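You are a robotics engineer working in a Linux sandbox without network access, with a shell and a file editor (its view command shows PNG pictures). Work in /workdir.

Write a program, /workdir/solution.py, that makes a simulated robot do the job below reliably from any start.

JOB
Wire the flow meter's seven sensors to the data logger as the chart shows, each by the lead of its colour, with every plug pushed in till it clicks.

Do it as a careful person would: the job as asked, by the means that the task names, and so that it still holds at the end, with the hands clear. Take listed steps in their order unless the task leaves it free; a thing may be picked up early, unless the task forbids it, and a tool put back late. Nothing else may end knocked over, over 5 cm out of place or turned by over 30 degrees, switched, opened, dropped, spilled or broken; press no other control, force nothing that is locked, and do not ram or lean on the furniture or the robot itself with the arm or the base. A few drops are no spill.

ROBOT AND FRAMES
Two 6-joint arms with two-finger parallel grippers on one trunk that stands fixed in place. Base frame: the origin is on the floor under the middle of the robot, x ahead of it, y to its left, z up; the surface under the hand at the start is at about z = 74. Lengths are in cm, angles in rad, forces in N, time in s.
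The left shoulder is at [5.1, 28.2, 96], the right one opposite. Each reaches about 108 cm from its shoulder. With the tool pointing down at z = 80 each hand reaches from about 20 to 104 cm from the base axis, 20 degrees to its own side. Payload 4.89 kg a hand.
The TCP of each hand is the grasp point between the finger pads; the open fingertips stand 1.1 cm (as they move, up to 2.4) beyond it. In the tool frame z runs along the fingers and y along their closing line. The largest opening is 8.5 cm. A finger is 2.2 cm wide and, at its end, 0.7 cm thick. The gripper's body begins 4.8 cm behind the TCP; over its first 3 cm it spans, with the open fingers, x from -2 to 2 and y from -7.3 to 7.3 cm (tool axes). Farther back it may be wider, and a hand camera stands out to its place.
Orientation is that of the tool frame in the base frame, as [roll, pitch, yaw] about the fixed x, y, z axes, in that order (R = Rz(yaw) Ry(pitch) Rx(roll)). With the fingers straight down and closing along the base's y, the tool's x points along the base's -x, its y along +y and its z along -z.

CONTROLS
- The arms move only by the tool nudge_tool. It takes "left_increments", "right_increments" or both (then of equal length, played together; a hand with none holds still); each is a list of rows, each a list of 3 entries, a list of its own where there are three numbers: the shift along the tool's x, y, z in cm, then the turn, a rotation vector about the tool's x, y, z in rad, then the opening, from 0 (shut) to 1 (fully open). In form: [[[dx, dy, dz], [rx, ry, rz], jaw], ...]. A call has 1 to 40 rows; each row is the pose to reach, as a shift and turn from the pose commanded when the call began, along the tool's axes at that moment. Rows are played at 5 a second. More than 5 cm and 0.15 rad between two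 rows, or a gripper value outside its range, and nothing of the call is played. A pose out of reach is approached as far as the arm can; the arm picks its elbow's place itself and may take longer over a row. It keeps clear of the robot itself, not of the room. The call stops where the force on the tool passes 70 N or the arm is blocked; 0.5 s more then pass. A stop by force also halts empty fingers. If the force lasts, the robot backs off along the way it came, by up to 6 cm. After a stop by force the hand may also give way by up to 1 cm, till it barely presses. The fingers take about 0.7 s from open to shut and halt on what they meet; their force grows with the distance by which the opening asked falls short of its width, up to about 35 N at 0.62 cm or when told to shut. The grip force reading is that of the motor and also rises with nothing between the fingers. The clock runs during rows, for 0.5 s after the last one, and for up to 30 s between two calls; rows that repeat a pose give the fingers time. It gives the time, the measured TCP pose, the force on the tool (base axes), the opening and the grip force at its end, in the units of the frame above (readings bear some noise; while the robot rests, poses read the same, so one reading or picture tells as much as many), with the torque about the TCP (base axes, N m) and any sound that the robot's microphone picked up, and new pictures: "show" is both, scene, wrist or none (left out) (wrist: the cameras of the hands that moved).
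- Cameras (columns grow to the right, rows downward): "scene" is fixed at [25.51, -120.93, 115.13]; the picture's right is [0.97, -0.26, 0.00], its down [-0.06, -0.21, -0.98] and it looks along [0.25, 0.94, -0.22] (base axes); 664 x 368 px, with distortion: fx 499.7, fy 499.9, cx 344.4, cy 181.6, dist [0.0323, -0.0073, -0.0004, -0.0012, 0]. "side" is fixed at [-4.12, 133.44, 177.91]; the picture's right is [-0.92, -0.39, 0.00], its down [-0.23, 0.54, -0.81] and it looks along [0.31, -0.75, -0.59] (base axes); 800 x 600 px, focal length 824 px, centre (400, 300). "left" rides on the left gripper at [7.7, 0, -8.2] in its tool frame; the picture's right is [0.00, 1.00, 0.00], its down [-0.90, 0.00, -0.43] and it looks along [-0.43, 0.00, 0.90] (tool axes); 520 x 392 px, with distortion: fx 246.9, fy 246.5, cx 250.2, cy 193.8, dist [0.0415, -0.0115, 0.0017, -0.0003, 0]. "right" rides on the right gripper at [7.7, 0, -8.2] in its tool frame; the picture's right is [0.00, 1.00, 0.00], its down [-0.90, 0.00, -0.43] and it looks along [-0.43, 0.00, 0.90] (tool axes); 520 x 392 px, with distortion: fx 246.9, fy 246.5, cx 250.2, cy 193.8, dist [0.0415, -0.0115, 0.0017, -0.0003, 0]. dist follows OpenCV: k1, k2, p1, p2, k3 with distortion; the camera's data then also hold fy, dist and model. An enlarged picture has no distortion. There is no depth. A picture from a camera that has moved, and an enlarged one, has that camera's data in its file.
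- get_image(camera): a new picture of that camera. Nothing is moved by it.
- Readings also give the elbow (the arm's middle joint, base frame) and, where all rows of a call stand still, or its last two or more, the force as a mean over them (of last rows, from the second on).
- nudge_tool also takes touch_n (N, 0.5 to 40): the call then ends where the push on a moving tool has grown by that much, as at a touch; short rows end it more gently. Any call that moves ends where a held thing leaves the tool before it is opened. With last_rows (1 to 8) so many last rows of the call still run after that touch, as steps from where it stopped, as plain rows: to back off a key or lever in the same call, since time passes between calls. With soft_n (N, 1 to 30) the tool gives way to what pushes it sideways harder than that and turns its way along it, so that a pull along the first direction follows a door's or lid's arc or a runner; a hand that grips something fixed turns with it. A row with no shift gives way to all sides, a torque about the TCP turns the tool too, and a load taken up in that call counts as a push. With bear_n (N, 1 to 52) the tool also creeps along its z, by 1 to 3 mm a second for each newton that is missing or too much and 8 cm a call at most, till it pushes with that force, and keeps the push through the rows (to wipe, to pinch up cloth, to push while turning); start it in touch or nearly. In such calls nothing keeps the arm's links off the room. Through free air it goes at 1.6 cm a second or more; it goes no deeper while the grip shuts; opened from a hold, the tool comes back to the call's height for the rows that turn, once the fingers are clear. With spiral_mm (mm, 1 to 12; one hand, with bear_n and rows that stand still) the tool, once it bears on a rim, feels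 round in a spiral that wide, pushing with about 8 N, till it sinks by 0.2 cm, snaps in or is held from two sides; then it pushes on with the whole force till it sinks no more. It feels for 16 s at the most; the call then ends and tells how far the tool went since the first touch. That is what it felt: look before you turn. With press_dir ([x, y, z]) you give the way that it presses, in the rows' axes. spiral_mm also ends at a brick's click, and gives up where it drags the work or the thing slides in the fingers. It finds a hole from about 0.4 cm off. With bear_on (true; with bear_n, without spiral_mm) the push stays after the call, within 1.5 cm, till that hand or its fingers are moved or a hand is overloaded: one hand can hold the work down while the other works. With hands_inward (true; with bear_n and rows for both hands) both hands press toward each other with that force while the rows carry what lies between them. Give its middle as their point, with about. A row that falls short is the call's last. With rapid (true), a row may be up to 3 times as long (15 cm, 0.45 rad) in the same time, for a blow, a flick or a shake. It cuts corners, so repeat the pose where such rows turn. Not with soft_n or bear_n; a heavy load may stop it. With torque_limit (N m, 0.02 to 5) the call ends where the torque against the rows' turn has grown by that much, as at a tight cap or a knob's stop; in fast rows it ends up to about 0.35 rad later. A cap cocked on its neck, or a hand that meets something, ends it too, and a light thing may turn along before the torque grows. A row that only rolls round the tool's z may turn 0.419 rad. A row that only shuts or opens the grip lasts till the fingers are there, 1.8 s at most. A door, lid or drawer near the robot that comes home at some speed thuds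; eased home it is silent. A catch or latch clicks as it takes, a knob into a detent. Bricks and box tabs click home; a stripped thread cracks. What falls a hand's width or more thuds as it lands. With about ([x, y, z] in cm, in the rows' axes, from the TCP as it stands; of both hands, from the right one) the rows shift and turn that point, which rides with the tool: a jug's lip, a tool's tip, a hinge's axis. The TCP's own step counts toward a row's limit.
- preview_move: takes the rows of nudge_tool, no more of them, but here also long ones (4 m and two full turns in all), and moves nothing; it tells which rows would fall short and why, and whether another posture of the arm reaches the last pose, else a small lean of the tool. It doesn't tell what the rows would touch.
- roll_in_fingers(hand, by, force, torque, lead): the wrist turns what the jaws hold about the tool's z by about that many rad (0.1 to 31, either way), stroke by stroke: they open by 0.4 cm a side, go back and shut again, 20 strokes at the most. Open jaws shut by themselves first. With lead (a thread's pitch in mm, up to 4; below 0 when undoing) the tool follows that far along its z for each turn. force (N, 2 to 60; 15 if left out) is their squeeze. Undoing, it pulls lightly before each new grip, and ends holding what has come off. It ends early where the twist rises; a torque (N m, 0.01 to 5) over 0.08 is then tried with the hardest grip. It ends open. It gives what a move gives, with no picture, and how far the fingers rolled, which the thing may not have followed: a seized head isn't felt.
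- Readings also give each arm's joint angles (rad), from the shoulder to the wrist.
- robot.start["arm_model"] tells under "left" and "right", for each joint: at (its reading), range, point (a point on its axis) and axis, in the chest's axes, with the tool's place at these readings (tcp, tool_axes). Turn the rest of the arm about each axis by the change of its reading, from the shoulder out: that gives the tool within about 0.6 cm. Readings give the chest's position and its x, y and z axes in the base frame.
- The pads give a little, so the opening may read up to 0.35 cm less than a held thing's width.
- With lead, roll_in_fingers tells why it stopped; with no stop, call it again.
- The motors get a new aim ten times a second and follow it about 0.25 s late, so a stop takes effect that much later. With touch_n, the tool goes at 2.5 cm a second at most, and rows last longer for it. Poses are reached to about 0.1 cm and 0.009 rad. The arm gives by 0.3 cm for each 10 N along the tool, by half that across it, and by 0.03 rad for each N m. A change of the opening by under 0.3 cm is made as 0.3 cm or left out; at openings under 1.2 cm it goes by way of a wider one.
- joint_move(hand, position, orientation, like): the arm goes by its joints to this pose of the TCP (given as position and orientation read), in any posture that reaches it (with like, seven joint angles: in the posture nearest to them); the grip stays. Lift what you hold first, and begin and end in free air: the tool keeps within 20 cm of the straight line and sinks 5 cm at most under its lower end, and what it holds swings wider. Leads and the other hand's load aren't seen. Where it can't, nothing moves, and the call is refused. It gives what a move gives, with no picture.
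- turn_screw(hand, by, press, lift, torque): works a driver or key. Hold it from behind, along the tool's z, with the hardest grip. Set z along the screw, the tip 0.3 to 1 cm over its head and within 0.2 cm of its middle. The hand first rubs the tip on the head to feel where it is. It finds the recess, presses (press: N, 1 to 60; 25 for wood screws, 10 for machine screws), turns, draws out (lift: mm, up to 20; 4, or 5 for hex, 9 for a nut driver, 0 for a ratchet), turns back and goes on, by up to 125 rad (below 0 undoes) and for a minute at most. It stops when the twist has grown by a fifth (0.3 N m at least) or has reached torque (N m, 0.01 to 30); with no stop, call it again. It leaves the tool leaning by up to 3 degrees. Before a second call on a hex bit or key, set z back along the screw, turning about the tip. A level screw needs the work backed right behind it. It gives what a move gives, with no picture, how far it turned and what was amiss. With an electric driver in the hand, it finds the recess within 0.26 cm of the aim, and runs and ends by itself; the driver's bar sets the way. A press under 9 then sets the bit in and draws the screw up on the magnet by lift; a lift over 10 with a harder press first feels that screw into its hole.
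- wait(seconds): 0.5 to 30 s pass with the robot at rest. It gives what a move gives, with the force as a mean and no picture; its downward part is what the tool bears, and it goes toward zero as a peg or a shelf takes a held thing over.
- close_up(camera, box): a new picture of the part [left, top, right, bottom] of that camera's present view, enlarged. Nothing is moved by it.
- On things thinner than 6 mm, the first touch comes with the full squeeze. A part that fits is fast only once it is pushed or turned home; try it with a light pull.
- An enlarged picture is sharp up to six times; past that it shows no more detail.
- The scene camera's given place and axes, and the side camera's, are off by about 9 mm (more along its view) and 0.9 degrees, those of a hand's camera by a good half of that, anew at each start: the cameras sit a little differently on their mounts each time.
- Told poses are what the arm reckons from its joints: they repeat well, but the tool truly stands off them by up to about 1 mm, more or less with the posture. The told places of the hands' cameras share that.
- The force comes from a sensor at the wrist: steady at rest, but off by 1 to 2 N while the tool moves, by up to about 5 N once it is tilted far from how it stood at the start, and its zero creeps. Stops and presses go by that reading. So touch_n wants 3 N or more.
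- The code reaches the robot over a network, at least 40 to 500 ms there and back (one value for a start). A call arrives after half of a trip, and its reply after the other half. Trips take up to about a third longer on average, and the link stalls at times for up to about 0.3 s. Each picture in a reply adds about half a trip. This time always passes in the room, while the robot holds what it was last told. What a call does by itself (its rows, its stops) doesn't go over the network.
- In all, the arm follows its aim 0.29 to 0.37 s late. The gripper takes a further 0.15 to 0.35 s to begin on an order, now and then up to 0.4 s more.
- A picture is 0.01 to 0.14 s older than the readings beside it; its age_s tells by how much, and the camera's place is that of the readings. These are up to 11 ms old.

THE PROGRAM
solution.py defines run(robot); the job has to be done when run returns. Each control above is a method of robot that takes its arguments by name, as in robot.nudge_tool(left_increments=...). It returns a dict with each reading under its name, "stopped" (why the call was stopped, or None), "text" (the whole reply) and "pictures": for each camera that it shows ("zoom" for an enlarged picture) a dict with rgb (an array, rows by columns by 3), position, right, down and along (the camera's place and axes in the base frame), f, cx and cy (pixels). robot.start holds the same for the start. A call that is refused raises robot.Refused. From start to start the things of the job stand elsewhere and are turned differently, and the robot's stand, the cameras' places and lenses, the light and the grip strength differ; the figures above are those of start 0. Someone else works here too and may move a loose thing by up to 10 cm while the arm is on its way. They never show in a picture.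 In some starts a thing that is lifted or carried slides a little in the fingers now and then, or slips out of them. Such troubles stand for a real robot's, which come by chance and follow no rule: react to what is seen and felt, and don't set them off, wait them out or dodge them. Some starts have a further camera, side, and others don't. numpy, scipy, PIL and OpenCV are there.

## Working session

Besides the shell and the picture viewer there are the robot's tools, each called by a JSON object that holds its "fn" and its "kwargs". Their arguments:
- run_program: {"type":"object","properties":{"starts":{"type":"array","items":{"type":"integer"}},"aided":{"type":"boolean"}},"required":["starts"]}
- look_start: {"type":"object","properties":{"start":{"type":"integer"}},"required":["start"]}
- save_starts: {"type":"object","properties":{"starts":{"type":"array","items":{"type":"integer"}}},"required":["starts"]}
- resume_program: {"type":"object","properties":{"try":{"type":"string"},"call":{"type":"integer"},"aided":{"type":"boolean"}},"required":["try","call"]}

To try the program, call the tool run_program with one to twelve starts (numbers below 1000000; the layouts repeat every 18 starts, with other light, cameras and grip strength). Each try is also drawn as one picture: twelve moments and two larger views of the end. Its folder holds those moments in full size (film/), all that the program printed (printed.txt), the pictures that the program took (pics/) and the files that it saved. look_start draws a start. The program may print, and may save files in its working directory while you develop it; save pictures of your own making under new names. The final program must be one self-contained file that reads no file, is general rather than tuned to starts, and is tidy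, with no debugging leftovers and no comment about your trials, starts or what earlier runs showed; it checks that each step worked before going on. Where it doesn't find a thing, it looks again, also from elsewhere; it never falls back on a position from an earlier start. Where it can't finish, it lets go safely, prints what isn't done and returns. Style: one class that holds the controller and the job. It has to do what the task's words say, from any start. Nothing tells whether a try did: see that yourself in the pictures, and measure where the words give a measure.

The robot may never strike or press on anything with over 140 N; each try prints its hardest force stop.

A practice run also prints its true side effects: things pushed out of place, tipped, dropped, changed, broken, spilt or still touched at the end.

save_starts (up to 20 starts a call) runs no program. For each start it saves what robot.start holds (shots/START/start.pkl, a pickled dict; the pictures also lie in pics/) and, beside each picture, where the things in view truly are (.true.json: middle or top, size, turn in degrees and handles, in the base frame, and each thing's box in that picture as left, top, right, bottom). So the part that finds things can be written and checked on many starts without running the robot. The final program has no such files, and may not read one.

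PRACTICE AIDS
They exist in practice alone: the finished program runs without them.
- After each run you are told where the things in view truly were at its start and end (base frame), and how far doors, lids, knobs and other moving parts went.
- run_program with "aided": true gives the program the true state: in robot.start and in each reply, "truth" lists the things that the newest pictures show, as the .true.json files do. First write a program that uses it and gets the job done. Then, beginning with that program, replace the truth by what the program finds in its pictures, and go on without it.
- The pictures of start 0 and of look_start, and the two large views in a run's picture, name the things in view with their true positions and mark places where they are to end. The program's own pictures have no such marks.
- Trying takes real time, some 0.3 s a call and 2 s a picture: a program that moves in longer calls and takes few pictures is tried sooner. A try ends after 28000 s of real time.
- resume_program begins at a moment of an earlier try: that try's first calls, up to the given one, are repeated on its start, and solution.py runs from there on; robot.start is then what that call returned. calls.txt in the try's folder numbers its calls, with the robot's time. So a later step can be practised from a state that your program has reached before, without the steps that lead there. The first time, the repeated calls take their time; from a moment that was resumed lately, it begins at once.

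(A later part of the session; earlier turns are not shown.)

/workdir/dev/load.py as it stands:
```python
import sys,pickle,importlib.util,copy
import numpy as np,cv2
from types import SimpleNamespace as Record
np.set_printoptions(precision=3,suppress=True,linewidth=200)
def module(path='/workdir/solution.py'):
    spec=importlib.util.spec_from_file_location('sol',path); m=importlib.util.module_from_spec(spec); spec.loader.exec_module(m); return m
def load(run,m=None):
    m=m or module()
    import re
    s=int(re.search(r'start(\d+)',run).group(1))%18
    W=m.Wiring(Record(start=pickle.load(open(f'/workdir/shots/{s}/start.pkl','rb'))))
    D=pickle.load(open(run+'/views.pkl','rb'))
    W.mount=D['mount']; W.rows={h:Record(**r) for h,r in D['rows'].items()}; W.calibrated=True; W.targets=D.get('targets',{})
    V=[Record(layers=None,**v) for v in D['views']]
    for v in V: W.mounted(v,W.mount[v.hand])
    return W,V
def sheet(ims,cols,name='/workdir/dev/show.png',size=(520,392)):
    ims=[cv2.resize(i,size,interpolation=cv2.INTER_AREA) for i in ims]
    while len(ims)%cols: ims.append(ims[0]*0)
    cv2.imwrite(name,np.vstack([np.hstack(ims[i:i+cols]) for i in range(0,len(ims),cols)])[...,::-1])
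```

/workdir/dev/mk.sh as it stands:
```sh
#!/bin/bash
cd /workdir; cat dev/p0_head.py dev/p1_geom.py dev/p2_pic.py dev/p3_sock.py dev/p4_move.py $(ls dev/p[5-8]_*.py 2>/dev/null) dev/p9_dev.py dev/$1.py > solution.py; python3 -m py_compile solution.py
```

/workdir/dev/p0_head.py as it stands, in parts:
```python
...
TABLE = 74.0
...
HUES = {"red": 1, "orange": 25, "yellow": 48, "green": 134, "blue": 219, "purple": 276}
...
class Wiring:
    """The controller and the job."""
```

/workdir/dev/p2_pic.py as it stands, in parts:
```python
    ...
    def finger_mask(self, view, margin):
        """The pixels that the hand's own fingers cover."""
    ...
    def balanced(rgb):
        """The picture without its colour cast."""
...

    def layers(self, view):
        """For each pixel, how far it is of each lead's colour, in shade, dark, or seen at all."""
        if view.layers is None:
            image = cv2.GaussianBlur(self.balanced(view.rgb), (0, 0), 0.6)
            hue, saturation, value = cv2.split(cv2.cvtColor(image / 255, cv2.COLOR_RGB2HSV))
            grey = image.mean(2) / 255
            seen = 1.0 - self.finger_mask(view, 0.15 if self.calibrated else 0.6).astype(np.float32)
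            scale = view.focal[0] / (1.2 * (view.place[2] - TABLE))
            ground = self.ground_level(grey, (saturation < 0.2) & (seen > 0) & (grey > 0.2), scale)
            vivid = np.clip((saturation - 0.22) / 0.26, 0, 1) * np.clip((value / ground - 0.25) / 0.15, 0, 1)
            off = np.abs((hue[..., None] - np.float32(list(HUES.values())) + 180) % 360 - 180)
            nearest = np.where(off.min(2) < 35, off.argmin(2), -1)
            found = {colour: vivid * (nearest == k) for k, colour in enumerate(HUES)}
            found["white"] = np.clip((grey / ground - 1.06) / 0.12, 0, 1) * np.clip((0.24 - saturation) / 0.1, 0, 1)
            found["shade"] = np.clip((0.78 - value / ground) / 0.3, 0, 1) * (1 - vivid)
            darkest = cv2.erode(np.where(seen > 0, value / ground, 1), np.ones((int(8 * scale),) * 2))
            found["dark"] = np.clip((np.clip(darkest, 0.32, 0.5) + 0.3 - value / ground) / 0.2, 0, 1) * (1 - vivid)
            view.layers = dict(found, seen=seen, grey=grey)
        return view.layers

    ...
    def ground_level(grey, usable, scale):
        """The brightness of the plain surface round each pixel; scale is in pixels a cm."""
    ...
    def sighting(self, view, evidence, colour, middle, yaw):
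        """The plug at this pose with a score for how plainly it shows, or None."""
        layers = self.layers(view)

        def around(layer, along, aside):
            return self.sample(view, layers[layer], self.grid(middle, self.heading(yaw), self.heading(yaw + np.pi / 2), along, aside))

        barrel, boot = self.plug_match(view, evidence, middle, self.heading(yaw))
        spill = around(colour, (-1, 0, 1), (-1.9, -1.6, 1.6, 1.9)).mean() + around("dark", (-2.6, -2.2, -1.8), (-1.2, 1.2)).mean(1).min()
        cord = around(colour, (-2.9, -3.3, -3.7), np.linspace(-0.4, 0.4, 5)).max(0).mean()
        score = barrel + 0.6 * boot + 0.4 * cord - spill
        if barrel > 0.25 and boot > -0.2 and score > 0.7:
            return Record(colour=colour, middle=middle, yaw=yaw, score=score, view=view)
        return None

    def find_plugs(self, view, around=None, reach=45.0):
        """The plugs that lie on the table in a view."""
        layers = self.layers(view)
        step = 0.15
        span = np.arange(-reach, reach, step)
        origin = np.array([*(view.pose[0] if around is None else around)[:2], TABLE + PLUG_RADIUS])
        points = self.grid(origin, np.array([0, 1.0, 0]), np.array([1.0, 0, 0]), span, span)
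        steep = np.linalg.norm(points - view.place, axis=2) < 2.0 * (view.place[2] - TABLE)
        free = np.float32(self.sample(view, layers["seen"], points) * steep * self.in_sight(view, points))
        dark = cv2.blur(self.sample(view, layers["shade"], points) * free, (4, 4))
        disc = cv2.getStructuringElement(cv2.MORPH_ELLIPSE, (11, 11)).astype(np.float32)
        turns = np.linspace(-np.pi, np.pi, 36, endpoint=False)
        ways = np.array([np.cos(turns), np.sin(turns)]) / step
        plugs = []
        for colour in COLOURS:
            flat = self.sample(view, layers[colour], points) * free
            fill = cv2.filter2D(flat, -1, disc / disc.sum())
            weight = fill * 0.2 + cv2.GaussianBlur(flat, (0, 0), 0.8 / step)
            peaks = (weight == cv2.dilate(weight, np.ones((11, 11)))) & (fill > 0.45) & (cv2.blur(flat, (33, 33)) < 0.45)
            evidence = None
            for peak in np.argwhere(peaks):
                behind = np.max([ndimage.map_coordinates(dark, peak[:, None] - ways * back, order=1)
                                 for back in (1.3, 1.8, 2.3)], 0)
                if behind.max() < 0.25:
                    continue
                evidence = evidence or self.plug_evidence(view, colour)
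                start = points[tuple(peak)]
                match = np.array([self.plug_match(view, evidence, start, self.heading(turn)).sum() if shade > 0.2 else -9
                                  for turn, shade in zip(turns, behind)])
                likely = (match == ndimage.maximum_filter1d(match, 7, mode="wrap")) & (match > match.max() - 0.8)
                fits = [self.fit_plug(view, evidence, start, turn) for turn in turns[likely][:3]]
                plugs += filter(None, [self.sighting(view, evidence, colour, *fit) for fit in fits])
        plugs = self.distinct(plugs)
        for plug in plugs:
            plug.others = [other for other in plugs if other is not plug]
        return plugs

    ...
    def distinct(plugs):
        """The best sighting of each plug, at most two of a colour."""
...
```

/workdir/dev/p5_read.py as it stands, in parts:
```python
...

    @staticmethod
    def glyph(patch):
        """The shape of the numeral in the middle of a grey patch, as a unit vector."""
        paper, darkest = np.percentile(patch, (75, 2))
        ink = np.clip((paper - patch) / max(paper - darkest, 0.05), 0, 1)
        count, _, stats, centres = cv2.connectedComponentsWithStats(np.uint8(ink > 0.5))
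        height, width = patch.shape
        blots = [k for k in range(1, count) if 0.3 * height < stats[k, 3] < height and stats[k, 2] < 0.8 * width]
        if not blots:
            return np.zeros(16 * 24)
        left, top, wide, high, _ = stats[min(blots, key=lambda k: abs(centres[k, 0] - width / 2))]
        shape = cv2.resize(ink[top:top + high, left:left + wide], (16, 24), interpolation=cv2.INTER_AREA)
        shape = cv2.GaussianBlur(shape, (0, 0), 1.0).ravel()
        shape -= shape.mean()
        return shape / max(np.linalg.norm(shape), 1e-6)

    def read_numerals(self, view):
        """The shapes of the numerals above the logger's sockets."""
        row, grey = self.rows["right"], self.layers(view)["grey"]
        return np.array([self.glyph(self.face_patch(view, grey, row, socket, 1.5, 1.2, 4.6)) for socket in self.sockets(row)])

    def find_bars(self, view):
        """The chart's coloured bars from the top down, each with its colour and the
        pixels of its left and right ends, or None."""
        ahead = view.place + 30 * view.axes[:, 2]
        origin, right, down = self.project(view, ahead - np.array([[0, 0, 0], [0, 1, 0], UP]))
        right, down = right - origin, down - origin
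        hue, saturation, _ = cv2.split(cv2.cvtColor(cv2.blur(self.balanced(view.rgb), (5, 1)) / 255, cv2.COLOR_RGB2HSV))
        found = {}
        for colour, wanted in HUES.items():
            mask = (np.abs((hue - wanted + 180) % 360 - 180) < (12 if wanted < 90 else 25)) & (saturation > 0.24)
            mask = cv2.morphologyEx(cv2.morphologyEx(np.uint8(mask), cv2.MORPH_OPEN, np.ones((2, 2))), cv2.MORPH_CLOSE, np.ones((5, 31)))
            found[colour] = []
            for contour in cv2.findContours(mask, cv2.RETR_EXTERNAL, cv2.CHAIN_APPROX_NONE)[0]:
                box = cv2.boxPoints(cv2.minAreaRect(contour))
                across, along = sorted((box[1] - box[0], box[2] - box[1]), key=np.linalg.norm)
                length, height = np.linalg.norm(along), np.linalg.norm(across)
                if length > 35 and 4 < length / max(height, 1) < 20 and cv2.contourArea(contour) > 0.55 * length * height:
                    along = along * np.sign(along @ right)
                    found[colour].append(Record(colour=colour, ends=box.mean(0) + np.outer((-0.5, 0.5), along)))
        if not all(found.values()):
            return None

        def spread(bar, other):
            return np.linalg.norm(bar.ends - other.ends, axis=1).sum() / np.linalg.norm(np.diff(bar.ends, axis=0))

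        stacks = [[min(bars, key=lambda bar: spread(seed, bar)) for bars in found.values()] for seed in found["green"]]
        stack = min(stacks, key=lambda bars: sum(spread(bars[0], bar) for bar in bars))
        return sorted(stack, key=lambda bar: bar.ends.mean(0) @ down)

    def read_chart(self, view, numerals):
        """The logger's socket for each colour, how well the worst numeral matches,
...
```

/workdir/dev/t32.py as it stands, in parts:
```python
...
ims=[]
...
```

View /workdir/dev/show.png

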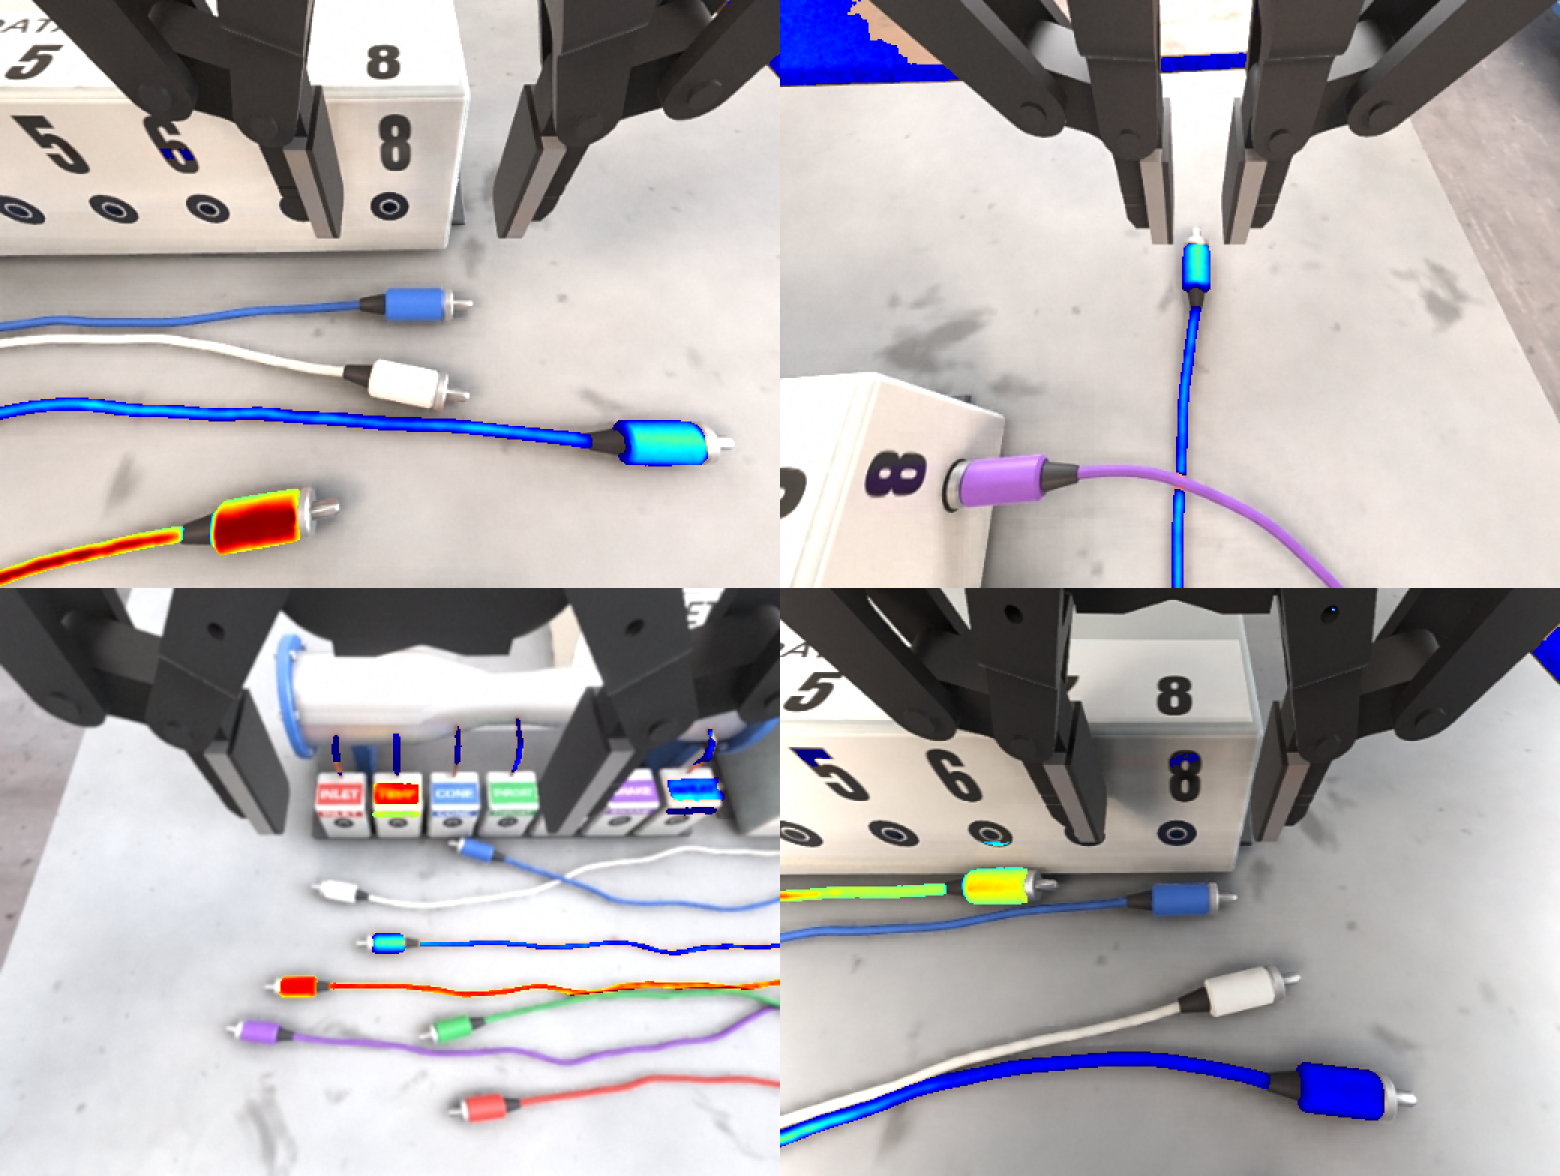

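```bash
cd /workdir/dev; cat > t34.py <<'E'
from load import *
import glob
m=module(); out=[]; ims=[]
for r in sorted(glob.glob('/workdir/runs/01[2-8]_*')):
    try: W,V=load(r,m)
    except Exception as e: continue
    C=[v for v in V if v.tag=='chart']
    for k,v in enumerate(C):
        bars=W.find_bars(v)
        if bars is None: print(r[-11:],k,'no bars'); ims.append(v.rgb[::-1,::-1]); continue
        hsv=cv2.cvtColor(cv2.blur(W.balanced(v.rgb),(5,1))/255,cv2.COLOR_RGB2HSV); d={}
        for b in bars:
            px=np.rint([b.ends[0]+t*(b.ends[1]-b.ends[0]) for t in (.06,.1,.14,.86,.9,.94)]).astype(int)
            d[b.colour]=np.median(hsv[px[:,1],px[:,0]],0)
        out.append([d['orange'][0],d['yellow'][0],min(x[1] for x in d.values()),d['orange'][2]])
print(np.percentile(out,[0,2,50,98,100],axis=0))
if ims: sheet(ims,3)
E
python3 t34.py; grep -h "labels" /workdir/runs/01[2-8]_*/trace.txt | python3 -c "
import sys,re,numpy as np
A=np.array([[float(x) for x in re.findall(r'[\d.]+',l.split('labels')[1])] for l in sys.stdin]); print(len(A)); print(np.percentile(A,[0,50,100],axis=0).round(2))"
```

```text
[[23.724 46.978  0.068  0.554]
 [23.986 47.298  0.463  0.685]
 [25.732 48.982  0.554  0.834]
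 [30.312 55.112  0.577  0.987]
 [35.903 56.79   0.585  0.998]]
59
[[0.   0.08 0.03 0.   0.06 0.03 0.06 0.36 0.67 0.28 0.23 0.01 0.21 0.62]
 [0.07 0.13 0.08 0.05 0.14 0.18 0.22 0.4  0.72 0.33 0.28 0.03 0.25 0.7 ]
 [0.16 0.19 0.14 0.28 0.2  0.37 0.44 0.45 0.74 0.4  0.35 0.07 0.28 0.77]]
```

View /workdir/dev/show.png

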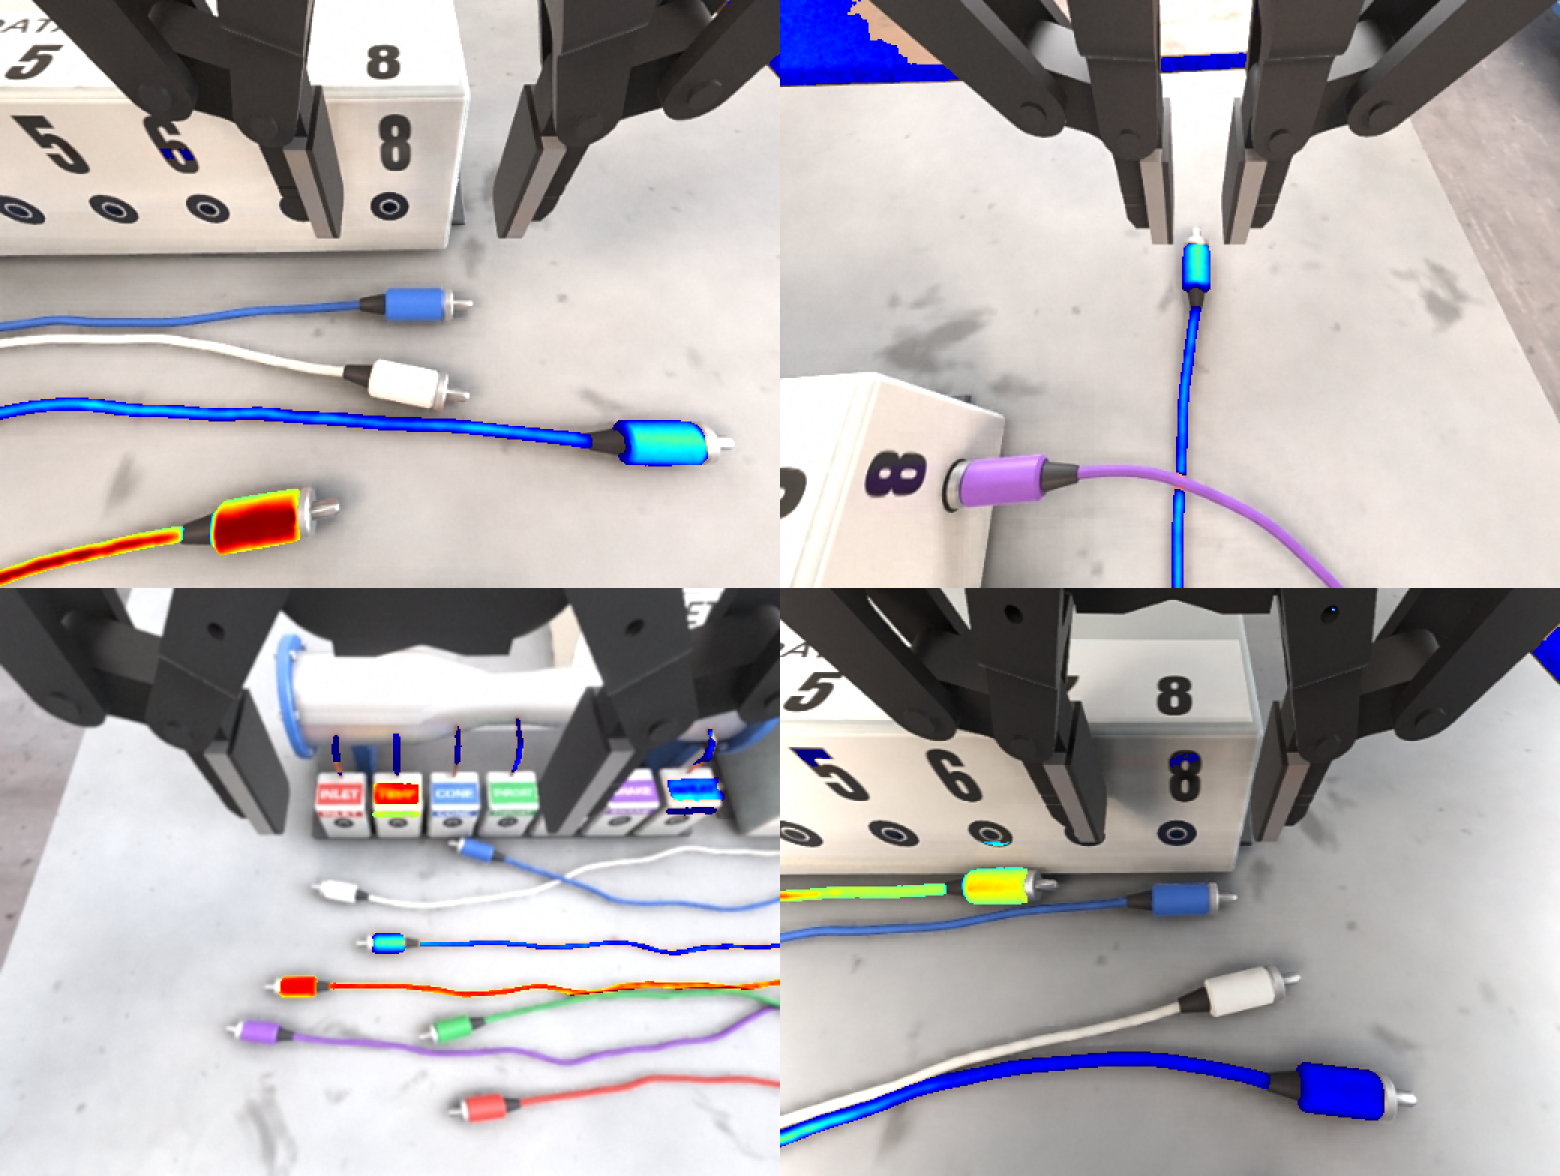

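```bash
cd /workdir/dev; python3 - <<'E'
import re
p=open('p2_pic.py').read()
old=p[p.index('    def layers(self, view):'):p.index('            found["white"]')]
new='''    @staticmethod
    def tints(view, image):
        """For an image of the view: the pixels nearest in hue to each coloured lead, the saturation
        and the value. Orange turns toward yellow where it is overexposed, which is undone."""
        hue, saturation, value = cv2.split(cv2.cvtColor(image / 255, cv2.COLOR_RGB2HSV))
        hue *= 1 - 0.17 * np.clip((view.rgb[..., 0] - 225.0) / 20, 0, 1) * (hue < 90)
        off = np.abs((hue[..., None] - np.float32(list(HUES.values())) + 180) % 360 - 180)
        nearest = np.where(off.min(2) < 35, off.argmin(2), -1)
        return {colour: nearest == k for k, colour in enumerate(HUES)}, saturation, value

    def layers(self, view):
        """For each pixel, how far it is of each lead's colour, in shade, dark, or seen at all."""
        if view.layers is None:
            image = cv2.GaussianBlur(self.balanced(view.rgb), (0, 0), 0.6)
            tints, saturation, value = self.tints(view, image)
            grey = image.mean(2) / 255
            seen = 1.0 - self.finger_mask(view, 0.15 if self.calibrated else 0.6).astype(np.float32)
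            scale = view.focal[0] / (1.2 * (view.place[2] - TABLE))
            ground = self.ground_level(grey, (saturation < 0.2) & (seen > 0) & (grey > 0.2), scale)
            vivid = np.clip((saturation - 0.22) / 0.26, 0, 1) * np.clip((value / ground - 0.25) / 0.15, 0, 1)
            found = {colour: vivid * tint for colour, tint in tints.items()}
'''
p=p.replace(old,new)
p=p.replace('''        """The plug at this pose with a score for how plainly it shows, or None."""''','''        """The plug at this pose with a score for how plainly it shows."""''')
p=p.replace('''        score = barrel + 0.6 * boot + 0.4 * cord - spill
        if barrel > 0.25 and boot > -0.2 and score > 0.7:
            return Record(colour=colour, middle=middle, yaw=yaw, score=score, view=view)
        return None
''','''        score = barrel + 0.6 * boot + 0.4 * cord - spill if boot > -0.2 else 0.0
        return Record(colour=colour, middle=middle, yaw=yaw, score=min(score, 2.8 * barrel), view=view, parts=(barrel, boot, cord, spill))
''')
p=p.replace('''    def find_plugs(self, view, around=None, reach=45.0):
        """The plugs that lie on the table in a view."""''','''    def find_plugs(self, view, around=None, reach=45.0, least=0.7):
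        """The plugs that lie on the table in a view and show with at least this score."""''')
p=p.replace("& (fill > 0.45) &","& (fill > 0.65 * least) &")
p=p.replace('''                plugs += filter(None, [self.sighting(view, evidence, colour, *fit) for fit in fits])
        plugs = self.distinct(plugs)''','''                plugs += [self.sighting(view, evidence, colour, *fit) for fit in fits]
        plugs = self.distinct([plug for plug in plugs if plug.score > least])''')
open('p2_pic.py','w').write(p)
p=open('p5_read.py').read()
p=p.replace('''        hue, saturation, _ = cv2.split(cv2.cvtColor(cv2.blur(self.balanced(view.rgb), (5, 1)) / 255, cv2.COLOR_RGB2HSV))
        found = {}
        for colour, wanted in HUES.items():
            mask = (np.abs((hue - wanted + 180) % 360 - 180) < (12 if wanted < 90 else 25)) & (saturation > 0.24)
            mask = cv2.morphologyEx(cv2.morphologyEx(np.uint8(mask), cv2.MORPH_OPEN, np.ones((2, 2))), cv2.MORPH_CLOSE, np.ones((5, 31)))
''','''        tints, saturation, _ = self.tints(view, cv2.blur(self.balanced(view.rgb), (5, 1)))
        found = {}
        for colour, tint in tints.items():
            mask = cv2.morphologyEx(np.uint8(tint & (saturation > 0.24)), cv2.MORPH_OPEN, np.ones((2, 2)))
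            mask = cv2.morphologyEx(mask, cv2.MORPH_CLOSE, np.ones((5, 31)))
''')
open('p5_read.py','w').write(p)
E
./mk.sh x3; cat > t35.py <<'E'
from load import *
m=module(); W,V=load('/workdir/runs/018_start78',m)
for v in V:
    if v.tag=='over' and v.hand=='right' and 930<v.time<1083:
        W.seated=v.seated
        print(round(v.time),[(p.colour[0],p.middle[:2].round(1).tolist(),round(float(p.yaw),1),round(float(p.score),2),np.round(p.parts,2).tolist()) for p in W.find_plugs(v,least=0.2) if p.score<0.9 or p.colour=='blue'])
E
python3 t35.py
cat > t36.py <<'E'
from load import *
import glob
m=module(); want=None; R=[]
for r in sorted(glob.glob('/workdir/runs/01[2-8]_*')):
    try: W,V=load(r,m)
    except Exception as e: continue
    rows=[v for v in V if v.tag=='row' and v.hand=='right']
    if not rows: continue
    W.calibrated=False
    N=W.read_numerals(rows[-1])
    for k,v in enumerate([v for v in V if v.tag=='chart']):
        c=W.read_chart(v,N)
        if c is None or c.sockets!=W.targets['right'] or not c.plain or c.match<0.8: print(r[-11:],k,c and (c.sockets==W.targets['right'],c.plain,c.match))
        else: R.append(c.match)
print(len(R),np.percentile(R,[0,5,50]))
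E
python3 t36.py
```

```text
934 [('r', [72.6, -12.9], 2.6, 0.7, [0.8299999833106995, -0.10000000149011612, 0.0, 0.07000000029802322]), ('b', [64.0, -24.7], -2.2, 0.52, [0.20999999344348907, 0.27000001072883606, 0.38999998569488525, 0.0]), ('o', [55.5, -14.2], -1.2, 0.43, [0.15000000596046448, 0.18000000715255737, 0.7699999809265137, 0.0]), ('o', [54.8, -11.1], 1.6, 0.36, [0.20000000298023224, 0.23000000417232513, 0.05000000074505806, 0.0])]
936 [('o', [53.3, -66.7], -2.8, 0.64, [0.30000001192092896, 0.8500000238418579, 0.0, 0.17000000178813934]), ('o', [57.2, -66.8], -0.4, 0.61, [0.23999999463558197, 0.8700000047683716, 0.0, 0.1599999964237213]), ('w', [74.9, -40.6], 2.7, 0.55, [0.36000001430511475, 0.3100000023841858, 0.1899999976158142, 0.07999999821186066]), ('b', [64.0, -24.8], -2.2, 0.47, [0.33000001311302185, 0.03999999910593033, 0.28999999165534973, 0.0]), ('w', [67.9, -15.1], -3.1, 0.45, [0.1599999964237213, 0.6299999952316284, 1.0, 0.0])]
940 [('o', [54.6, -10.0], -1.4, 0.57, [0.27000001072883606, -0.1599999964237213, 1.0, 0.0]), ('o', [55.5, -14.4], -1.3, 0.43, [0.15000000596046448, 0.019999999552965164, 0.9100000262260437, 0.0]), ('b', [63.8, -24.9], -2.3, 0.3, [0.18000000715255737, 0.009999999776482582, 0.3100000023841858, 0.0])]
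970 [('r', [71.8, -13.0], 1.6, 0.81, [0.6000000238418579, 0.9100000262260437, 0.0, 0.33000001311302185]), ('b', [64.0, -24.8], -2.2, 0.55, [0.20000000298023224, 0.2800000011920929, 0.44999998807907104, 0.0]), ('o', [54.3, -10.0], 1.7, 0.33, [0.27000001072883606, 0.10000000149011612, 0.0, 0.0])]
973 [('o', [51.5, -66.7], -0.6, 0.67, [0.30000001192092896, 0.75, 0.0, 0.07000000029802322]), ('w', [74.8, -40.6], 2.7, 0.64, [0.46000000834465027, 0.36000001430511475, 0.25, 0.12999999523162842]), ('o', [57.6, -66.8], -0.4, 0.59, [0.2199999988079071, 0.8899999856948853, 0.0, 0.1599999964237213]), ('b', [64.0, -24.8], -2.3, 0.44, [0.3100000023841858, 0.05999999865889549, 0.2199999988079071, 0.0]), ('w', [67.9, -15.0], -3.1, 0.28, [0.10000000149011612, 0.6700000166893005, 1.0, 0.0])]
977 [('r', [71.6, -14.6], 1.8, 0.87, [0.6800000071525574, 0.6499999761581421, 0.0, 0.20000000298023224]), ('r', [56.6, 7.3], -2.1, 0.34, [0.11999999731779099, 0.3799999952316284, 0.0, 0.0]), ('b', [63.8, -24.9], -2.3, 0.28, [0.17000000178813934, 0.009999999776482582, 0.25999999046325684, 0.0]), ('y', [56.6, -17.6], -0.9, 0.27, [0.20999999344348907, 0.10000000149011612, 0.0, 0.0]), ('o', [53.9, -8.0], -1.4, 0.27, [0.2199999988079071, 0.07999999821186066, 0.0, 0.0]), ('g', [58.4, 10.4], 1.0, 0.25, [0.09000000357627869, 0.38999998569488525, 0.9300000071525574, 0.0])]
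1015 [('r', [71.7, -13.1], 1.5, 0.86, [0.6100000143051147, 1.0, 0.0, 0.3499999940395355]), ('b', [64.1, -24.8], -2.3, 0.51, [0.18000000715255737, 0.25999999046325684, 0.5699999928474426, 0.0]), ('r', [54.3, -9.9], -1.3, 0.3, [0.10999999940395355, -0.07999999821186066, 1.0, 0.0]), ('o', [54.0, -8.2], -1.4, 0.24, [0.20000000298023224, 0.07000000029802322, 0.0, 0.0])]
1018 [('o', [52.0, -66.8], -0.6, 0.67, [0.3100000023841858, 0.7900000214576721, 0.0, 0.10999999940395355]), ('w', [74.8, -40.7], 2.7, 0.59, [0.38999998569488525, 0.38999998569488525, 0.23000000417232513, 0.11999999731779099]), ('o', [65.5, -66.8], -0.4, 0.58, [0.2199999988079071, 0.8700000047683716, 0.0, 0.1599999964237213]), ('b', [64.1, -24.9], -2.3, 0.42, [0.30000001192092896, 0.09000000357627869, 0.1599999964237213, 0.0])]
1021 [('o', [64.1, -22.2], 2.2, 0.67, [0.5099999904632568, -0.1899999976158142, 0.6800000071525574, 0.0]), ('w', [71.6, -18.4], -1.8, 0.57, [0.5099999904632568, 0.4699999988079071, 0.0, 0.2199999988079071]), ('b', [63.9, -24.9], -2.3, 0.33, [0.12999999523162842, 0.11999999731779099, 0.33000001311302185, 0.0]), ('r', [53.6, -6.5], -1.4, 0.29, [0.10000000149011612, -0.029999999329447746, 1.0, 0.0]), ('r', [54.7, -10.5], -1.1, 0.28, [0.10000000149011612, -0.10000000149011612, 1.0, 0.0]), ('o', [54.1, -8.4], -1.4, 0.26, [0.20000000298023224, 0.09000000357627869, 0.0, 0.0])]
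1061 [('r', [72.7, -12.8], 2.5, 0.62, [0.800000011920929, -0.05999999865889549, 0.0, 0.14000000059604645]), ('b', [64.2, -24.7], -2.3, 0.5, [0.18000000715255737, 0.25999999046325684, 0.6000000238418579, 0.0])]
1064 [('o', [51.9, -66.8], -0.6, 0.66, [0.28999999165534973, 0.800000011920929, 0.0, 0.10999999940395355]), ('w', [74.8, -40.6], 2.7, 0.63, [0.46000000834465027, 0.2800000011920929, 0.28999999165534973, 0.11999999731779099]), ('o', [57.2, -66.8], -0.4, 0.59, [0.2199999988079071, 0.8799999952316284, 0.0, 0.1599999964237213]), ('b', [64.1, -24.9], -2.3, 0.43, [0.30000001192092896, 0.07000000029802322, 0.23000000417232513, 0.0]), ('w', [68.0, -15.0], -3.1, 0.24, [0.07999999821186066, 0.6000000238418579, 1.0, 0.0])]
1067 [('b', [63.9, -24.9], -2.3, 0.38, [0.15000000596046448, 0.1599999964237213, 0.33000001311302185, 0.0]), ('b', [71.6, -10.8], 1.7, 0.24, [0.09000000357627869, 0.7300000190734863, 0.0, 0.0])]
1071 []
1074 []
1079 [('o', [64.7, -23.3], 0.6, 0.33, [0.4000000059604645, 0.15000000596046448, 0.0, 0.17000000178813934])]
1082 [('o', [64.3, -22.1], 1.9, 0.85, [0.8399999737739563, -0.029999999329447746, 0.07000000029802322, 0.0]), ('o', [72.1, -26.9], 1.5, 0.41, [0.6000000238418579, -0.07000000029802322, 0.0, 0.15000000596046448]), ('b', [63.9, -24.9], -2.2, 0.38, [0.25, -0.019999999552965164, 0.38999998569488525, 0.0]), ('p', [53.7, -7.0], 1.2, 0.25, [0.09000000357627869, -0.1899999976158142, 1.0, 0.0])]
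012_start11 1 (True, np.True_, np.float64(0.7027902495431302))
012_start13 0 (True, np.True_, np.float64(0.7587616747425707))
012_start13 1 (True, np.True_, np.float64(0.7300934127645976))
/012_start4 1 (True, np.True_, np.float64(0.760724076301143))
/012_start7 1 (True, np.True_, np.float64(0.7045254155137668))
013_start21 1 (True, np.True_, np.float64(0.7721612067402029))
013_start24 1 (True, np.True_, np.float64(0.7495817216022724))
013_start27 1 (True, np.True_, np.float64(0.7917470549553817))
013_start30 1 (True, np.True_, np.float64(0.7479356606680025))
013_start32 1 (True, np.True_, np.float64(0.7314920834250553))
013_start33 1 (True, np.True_, np.float64(0.56694134447032))
013_start33 3 (True, np.True_, np.float64(0.5702606962218225))
013_start35 1 (True, np.True_, np.float64(0.6953931412427434))
016_start37 1 (True, np.True_, np.float64(0.7326227756434094))
016_start42 1 (True, np.True_, np.float64(0.7636230348628603))
016_start44 1 (True, np.True_, np.float64(0.6540268716140205))
016_start44 3 (True, np.True_, np.float64(0.6680594071102777))
016_start49 1 (True, np.True_, np.float64(0.7988649391854055))
016_start53 0 None
016_start53 1 None
016_start53 2 None
017_start57 1 (True, np.True_, np.float64(0.7659574834842147))
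017_start60 1 (True, np.True_, np.float64(0.5500581209563012))
017_start60 3 (True, np.True_, np.float64(0.6985978691553165))
017_start62 1 (True, np.True_, np.float64(0.7428451769940284))
017_start66 1 (True, np.True_, np.float64(0.7968752500060691))
017_start69 1 (True, np.True_, np.float64(0.6740630421903229))
017_start69 3 (True, np.True_, np.float64(0.6470901312855868))
017_start71 1 (True, np.True_, np.float64(0.756501490340396))
018_start77 1 (True, np.True_, np.float64(0.5906956474836301))
018_start77 3 (True, np.True_, np.float64(0.6457506806309576))
018_start79 1 (True, np.True_, np.float64(0.7652626837885426))
018_start80 1 (True, np.True_, np.float64(0.7890215093791395))
018_start82 1 (True, np.True_, np.float64(0.7108214188730849))
91 [0.804 0.816 0.901]
```

```bash
cd /workdir/dev; cat > t37.py <<'E'
from load import *
m=module(); ims=[]
for r,ks in (('016_start53',(0,1,2)),('017_start60',(0,1)),('018_start77',(1,))):
    W,V=load('/workdir/runs/'+r,m); W.calibrated=False
    N=W.read_numerals([v for v in V if v.tag=='row' and v.hand=='right'][-1])
    C=[v for v in V if v.tag=='chart']
    for k in ks:
        v=C[k]; im=v.rgb.copy()
        for b in W.find_bars(v) or []:
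            cv2.line(im,*[tuple(np.rint(e).astype(int)) for e in b.ends],(255,0,255),1)
        c=W.read_chart(v,N); print(r,k,c and (c.match,c.sockets))
        ims.append(im[::-1,::-1])
sheet(ims,3)
E
python3 t37.py
```

```text
016_start53 0 None
016_start53 1 None
016_start53 2 None
017_start60 0 (np.float64(0.9455597605504065), {'red': np.int64(1), 'yellow': np.int64(3), 'blue': np.int64(0), 'green': np.int64(5), 'purple': np.int64(7), 'orange': np.int64(4), 'white': np.int64(2)})
017_start60 1 (np.float64(0.5500581209563012), {'red': np.int64(1), 'yellow': np.int64(3), 'blue': np.int64(0), 'green': np.int64(5), 'purple': np.int64(7), 'orange': np.int64(4), 'white': np.int64(2)})
018_start77 1 (np.float64(0.5906956474836301), {'red': np.int64(1), 'yellow': np.int64(3), 'blue': np.int64(0), 'green': np.int64(5), 'purple': np.int64(7), 'orange': np.int64(4), 'white': np.int64(2)})
```

View /workdir/dev/show.png

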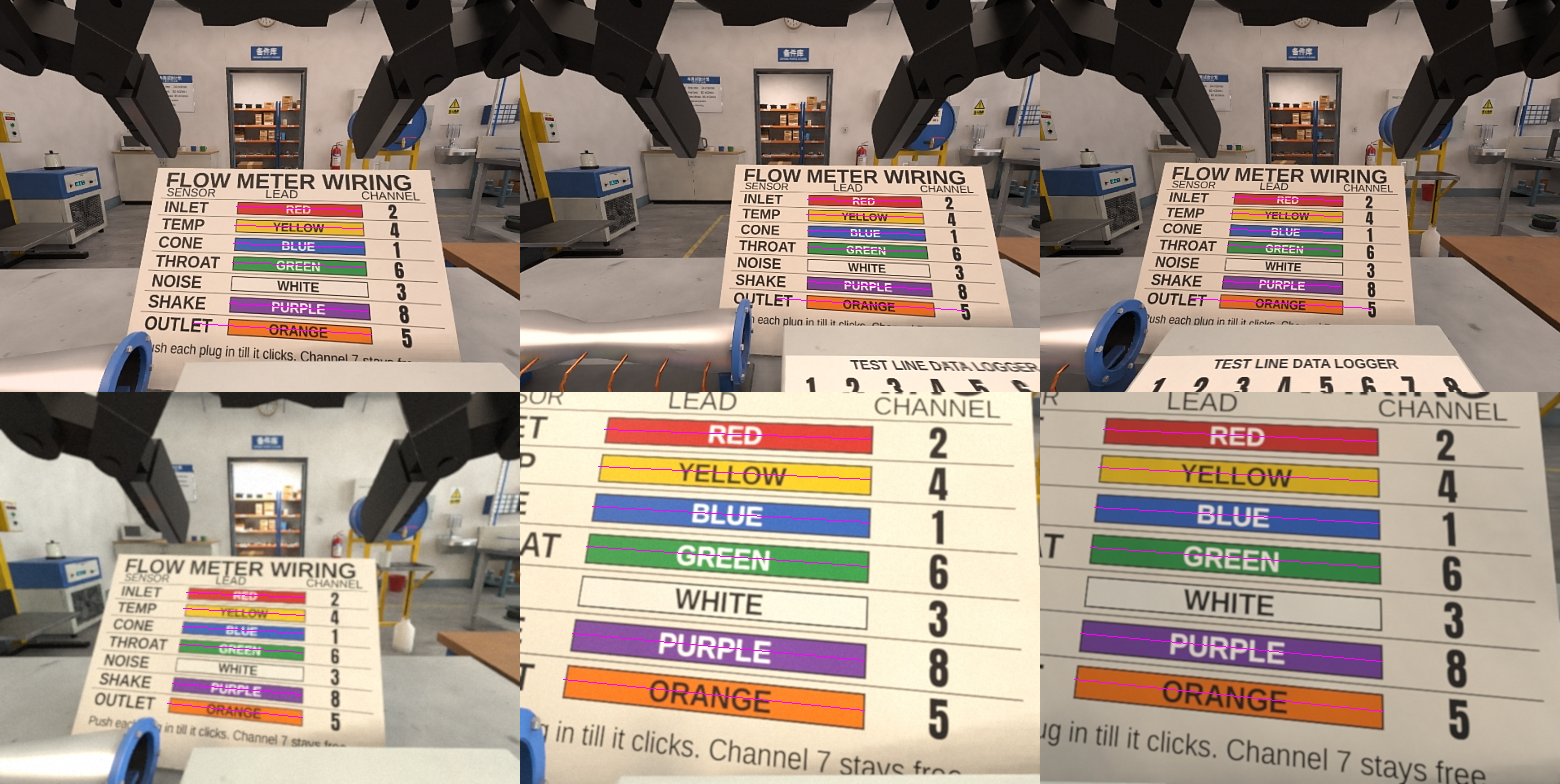

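```bash
cd /workdir/dev; python3 - <<'E'
p=open('p5_read.py').read()
p=p.replace("tints, saturation, _ = self.tints(view, cv2.blur","tints, saturation, value = self.tints(view, cv2.blur")
p=p.replace("np.uint8(tint & (saturation > 0.24))","np.uint8(tint & (saturation > 0.3) & (saturation * value > 0.14))")
open('p5_read.py','w').write(p)
E
./mk.sh x3; cat > t38.py <<'E'
from load import *
m=module(); rowsim=[]
og=m.Wiring.glyph; got=[]
def g(p): got.append(p.copy()); return og(p)
m.Wiring.glyph=staticmethod(g)
for r,ks in (('016_start53',(0,)),('017_start60',(0,1)),('018_start77',(0,1))):
    W,V=load('/workdir/runs/'+r,m); W.calibrated=False
    got.clear(); N=W.read_numerals([v for v in V if v.tag=='row' and v.hand=='right'][-1])
    def strip(): 
        L=[cv2.resize(np.uint8(np.clip(p,0,1)*255),(120,100)) for p in got[-8:]]; L+=[L[0]*0]*(8-len(L)); return np.hstack([np.pad(x,2) for x in L])
    rowsim.append(strip())
    C=[v for v in V if v.tag=='chart']
    for k in ks:
        got.clear(); c=W.read_chart(C[k],N); print(r,k,c and c.match,len(got), (np.array([og(p) for p in got[-7:]])@N.T).max(1).round(2)); rowsim.append(strip())
cv2.imwrite('show.png',np.vstack(rowsim))
E
python3 t38.py
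```

```text
016_start53 0 0.8667437286697109 7 [0.98 0.93 0.99 0.95 0.87 0.92 0.99]Traceback (most recent call last):
  File "/workdir/dev/t38.py", line 14, in <module>
    got.clear(); c=W.read_chart(C[k],N); print(r,k,c and c.match,len(got), (np.array([og(p) for p in got[-7:]])@N.T).max(1).round(2)); rowsim.append(strip())
                                                                            ~~~~~~~~~~~~~~~~~~~~~~~~~~~~~~~~~~~^~~~
ValueError: matmul: Input operand 1 has a mismatch in its core dimension 0, with gufunc signature (n?,k),(k,m?)->(n?,m?) (size 384 is different from 0)
```

View /workdir/dev/show.png

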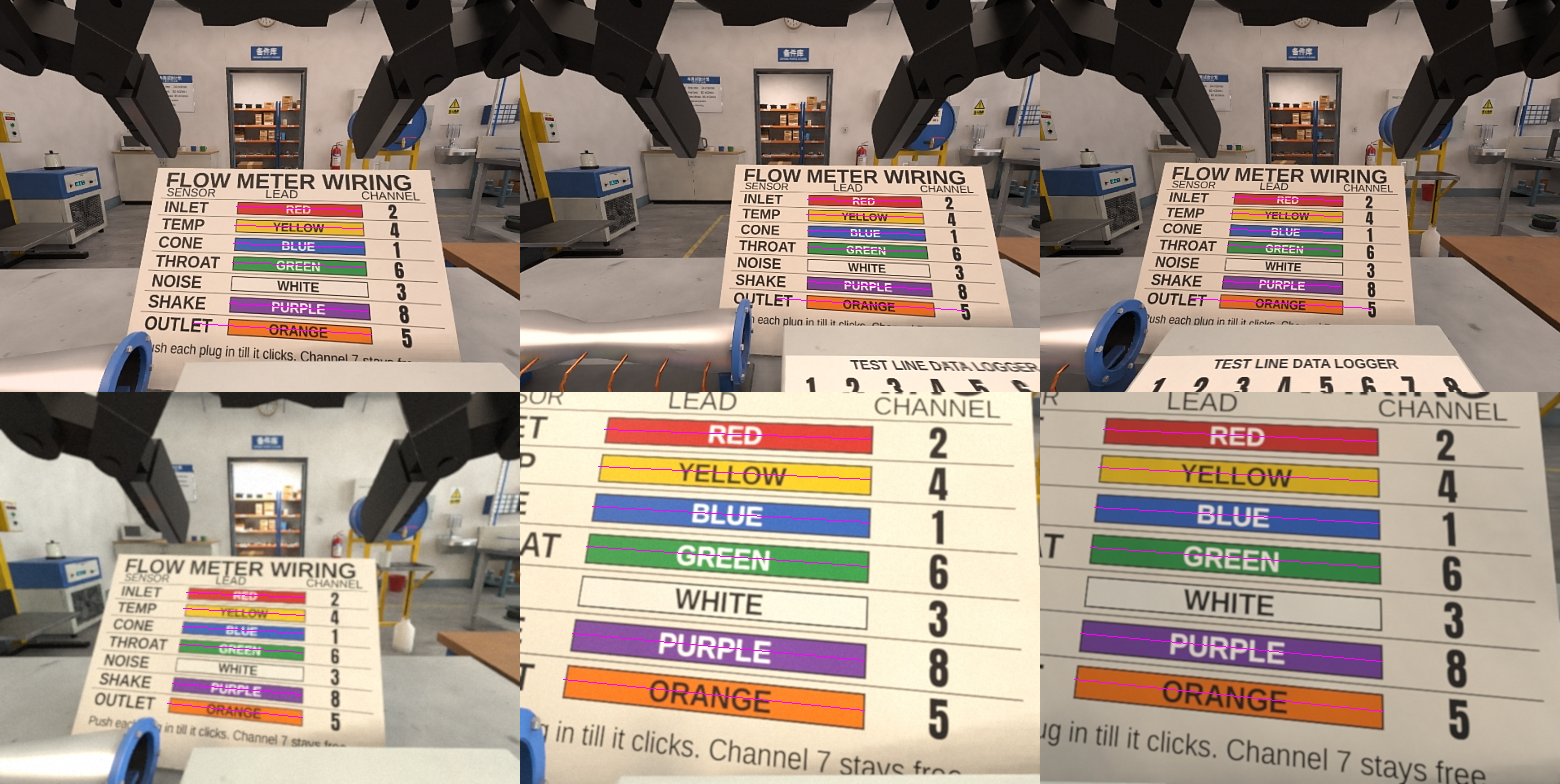

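```bash
cd /workdir/dev; sed -i 's|tint \& (saturation > 0.3) \& (saturation \* value > 0.14)|tint \& (saturation > 0.24) \& (saturation * value > 0.13)|' p5_read.py; ./mk.sh x3; python3 t38.py
```

```text
016_start53 0 0.8971119004756837 7 [0.98 0.93 0.98 0.95 0.9  0.94 0.99]
017_start60 0 0.9455597605504065 7 [0.95 0.95 0.95 0.95 0.96 0.95 0.97]
017_start60 1 0.6914171780778722 7 [0.86 0.92 0.94 0.81 0.69 0.86 0.9 ]
018_start77 0 0.8863239437034107 7 [0.98 0.97 0.96 0.94 0.89 0.91 0.97]
018_start77 1 0.5528870093535482 7 [0.87 0.91 0.96 0.61 0.55 0.73 0.84]
```

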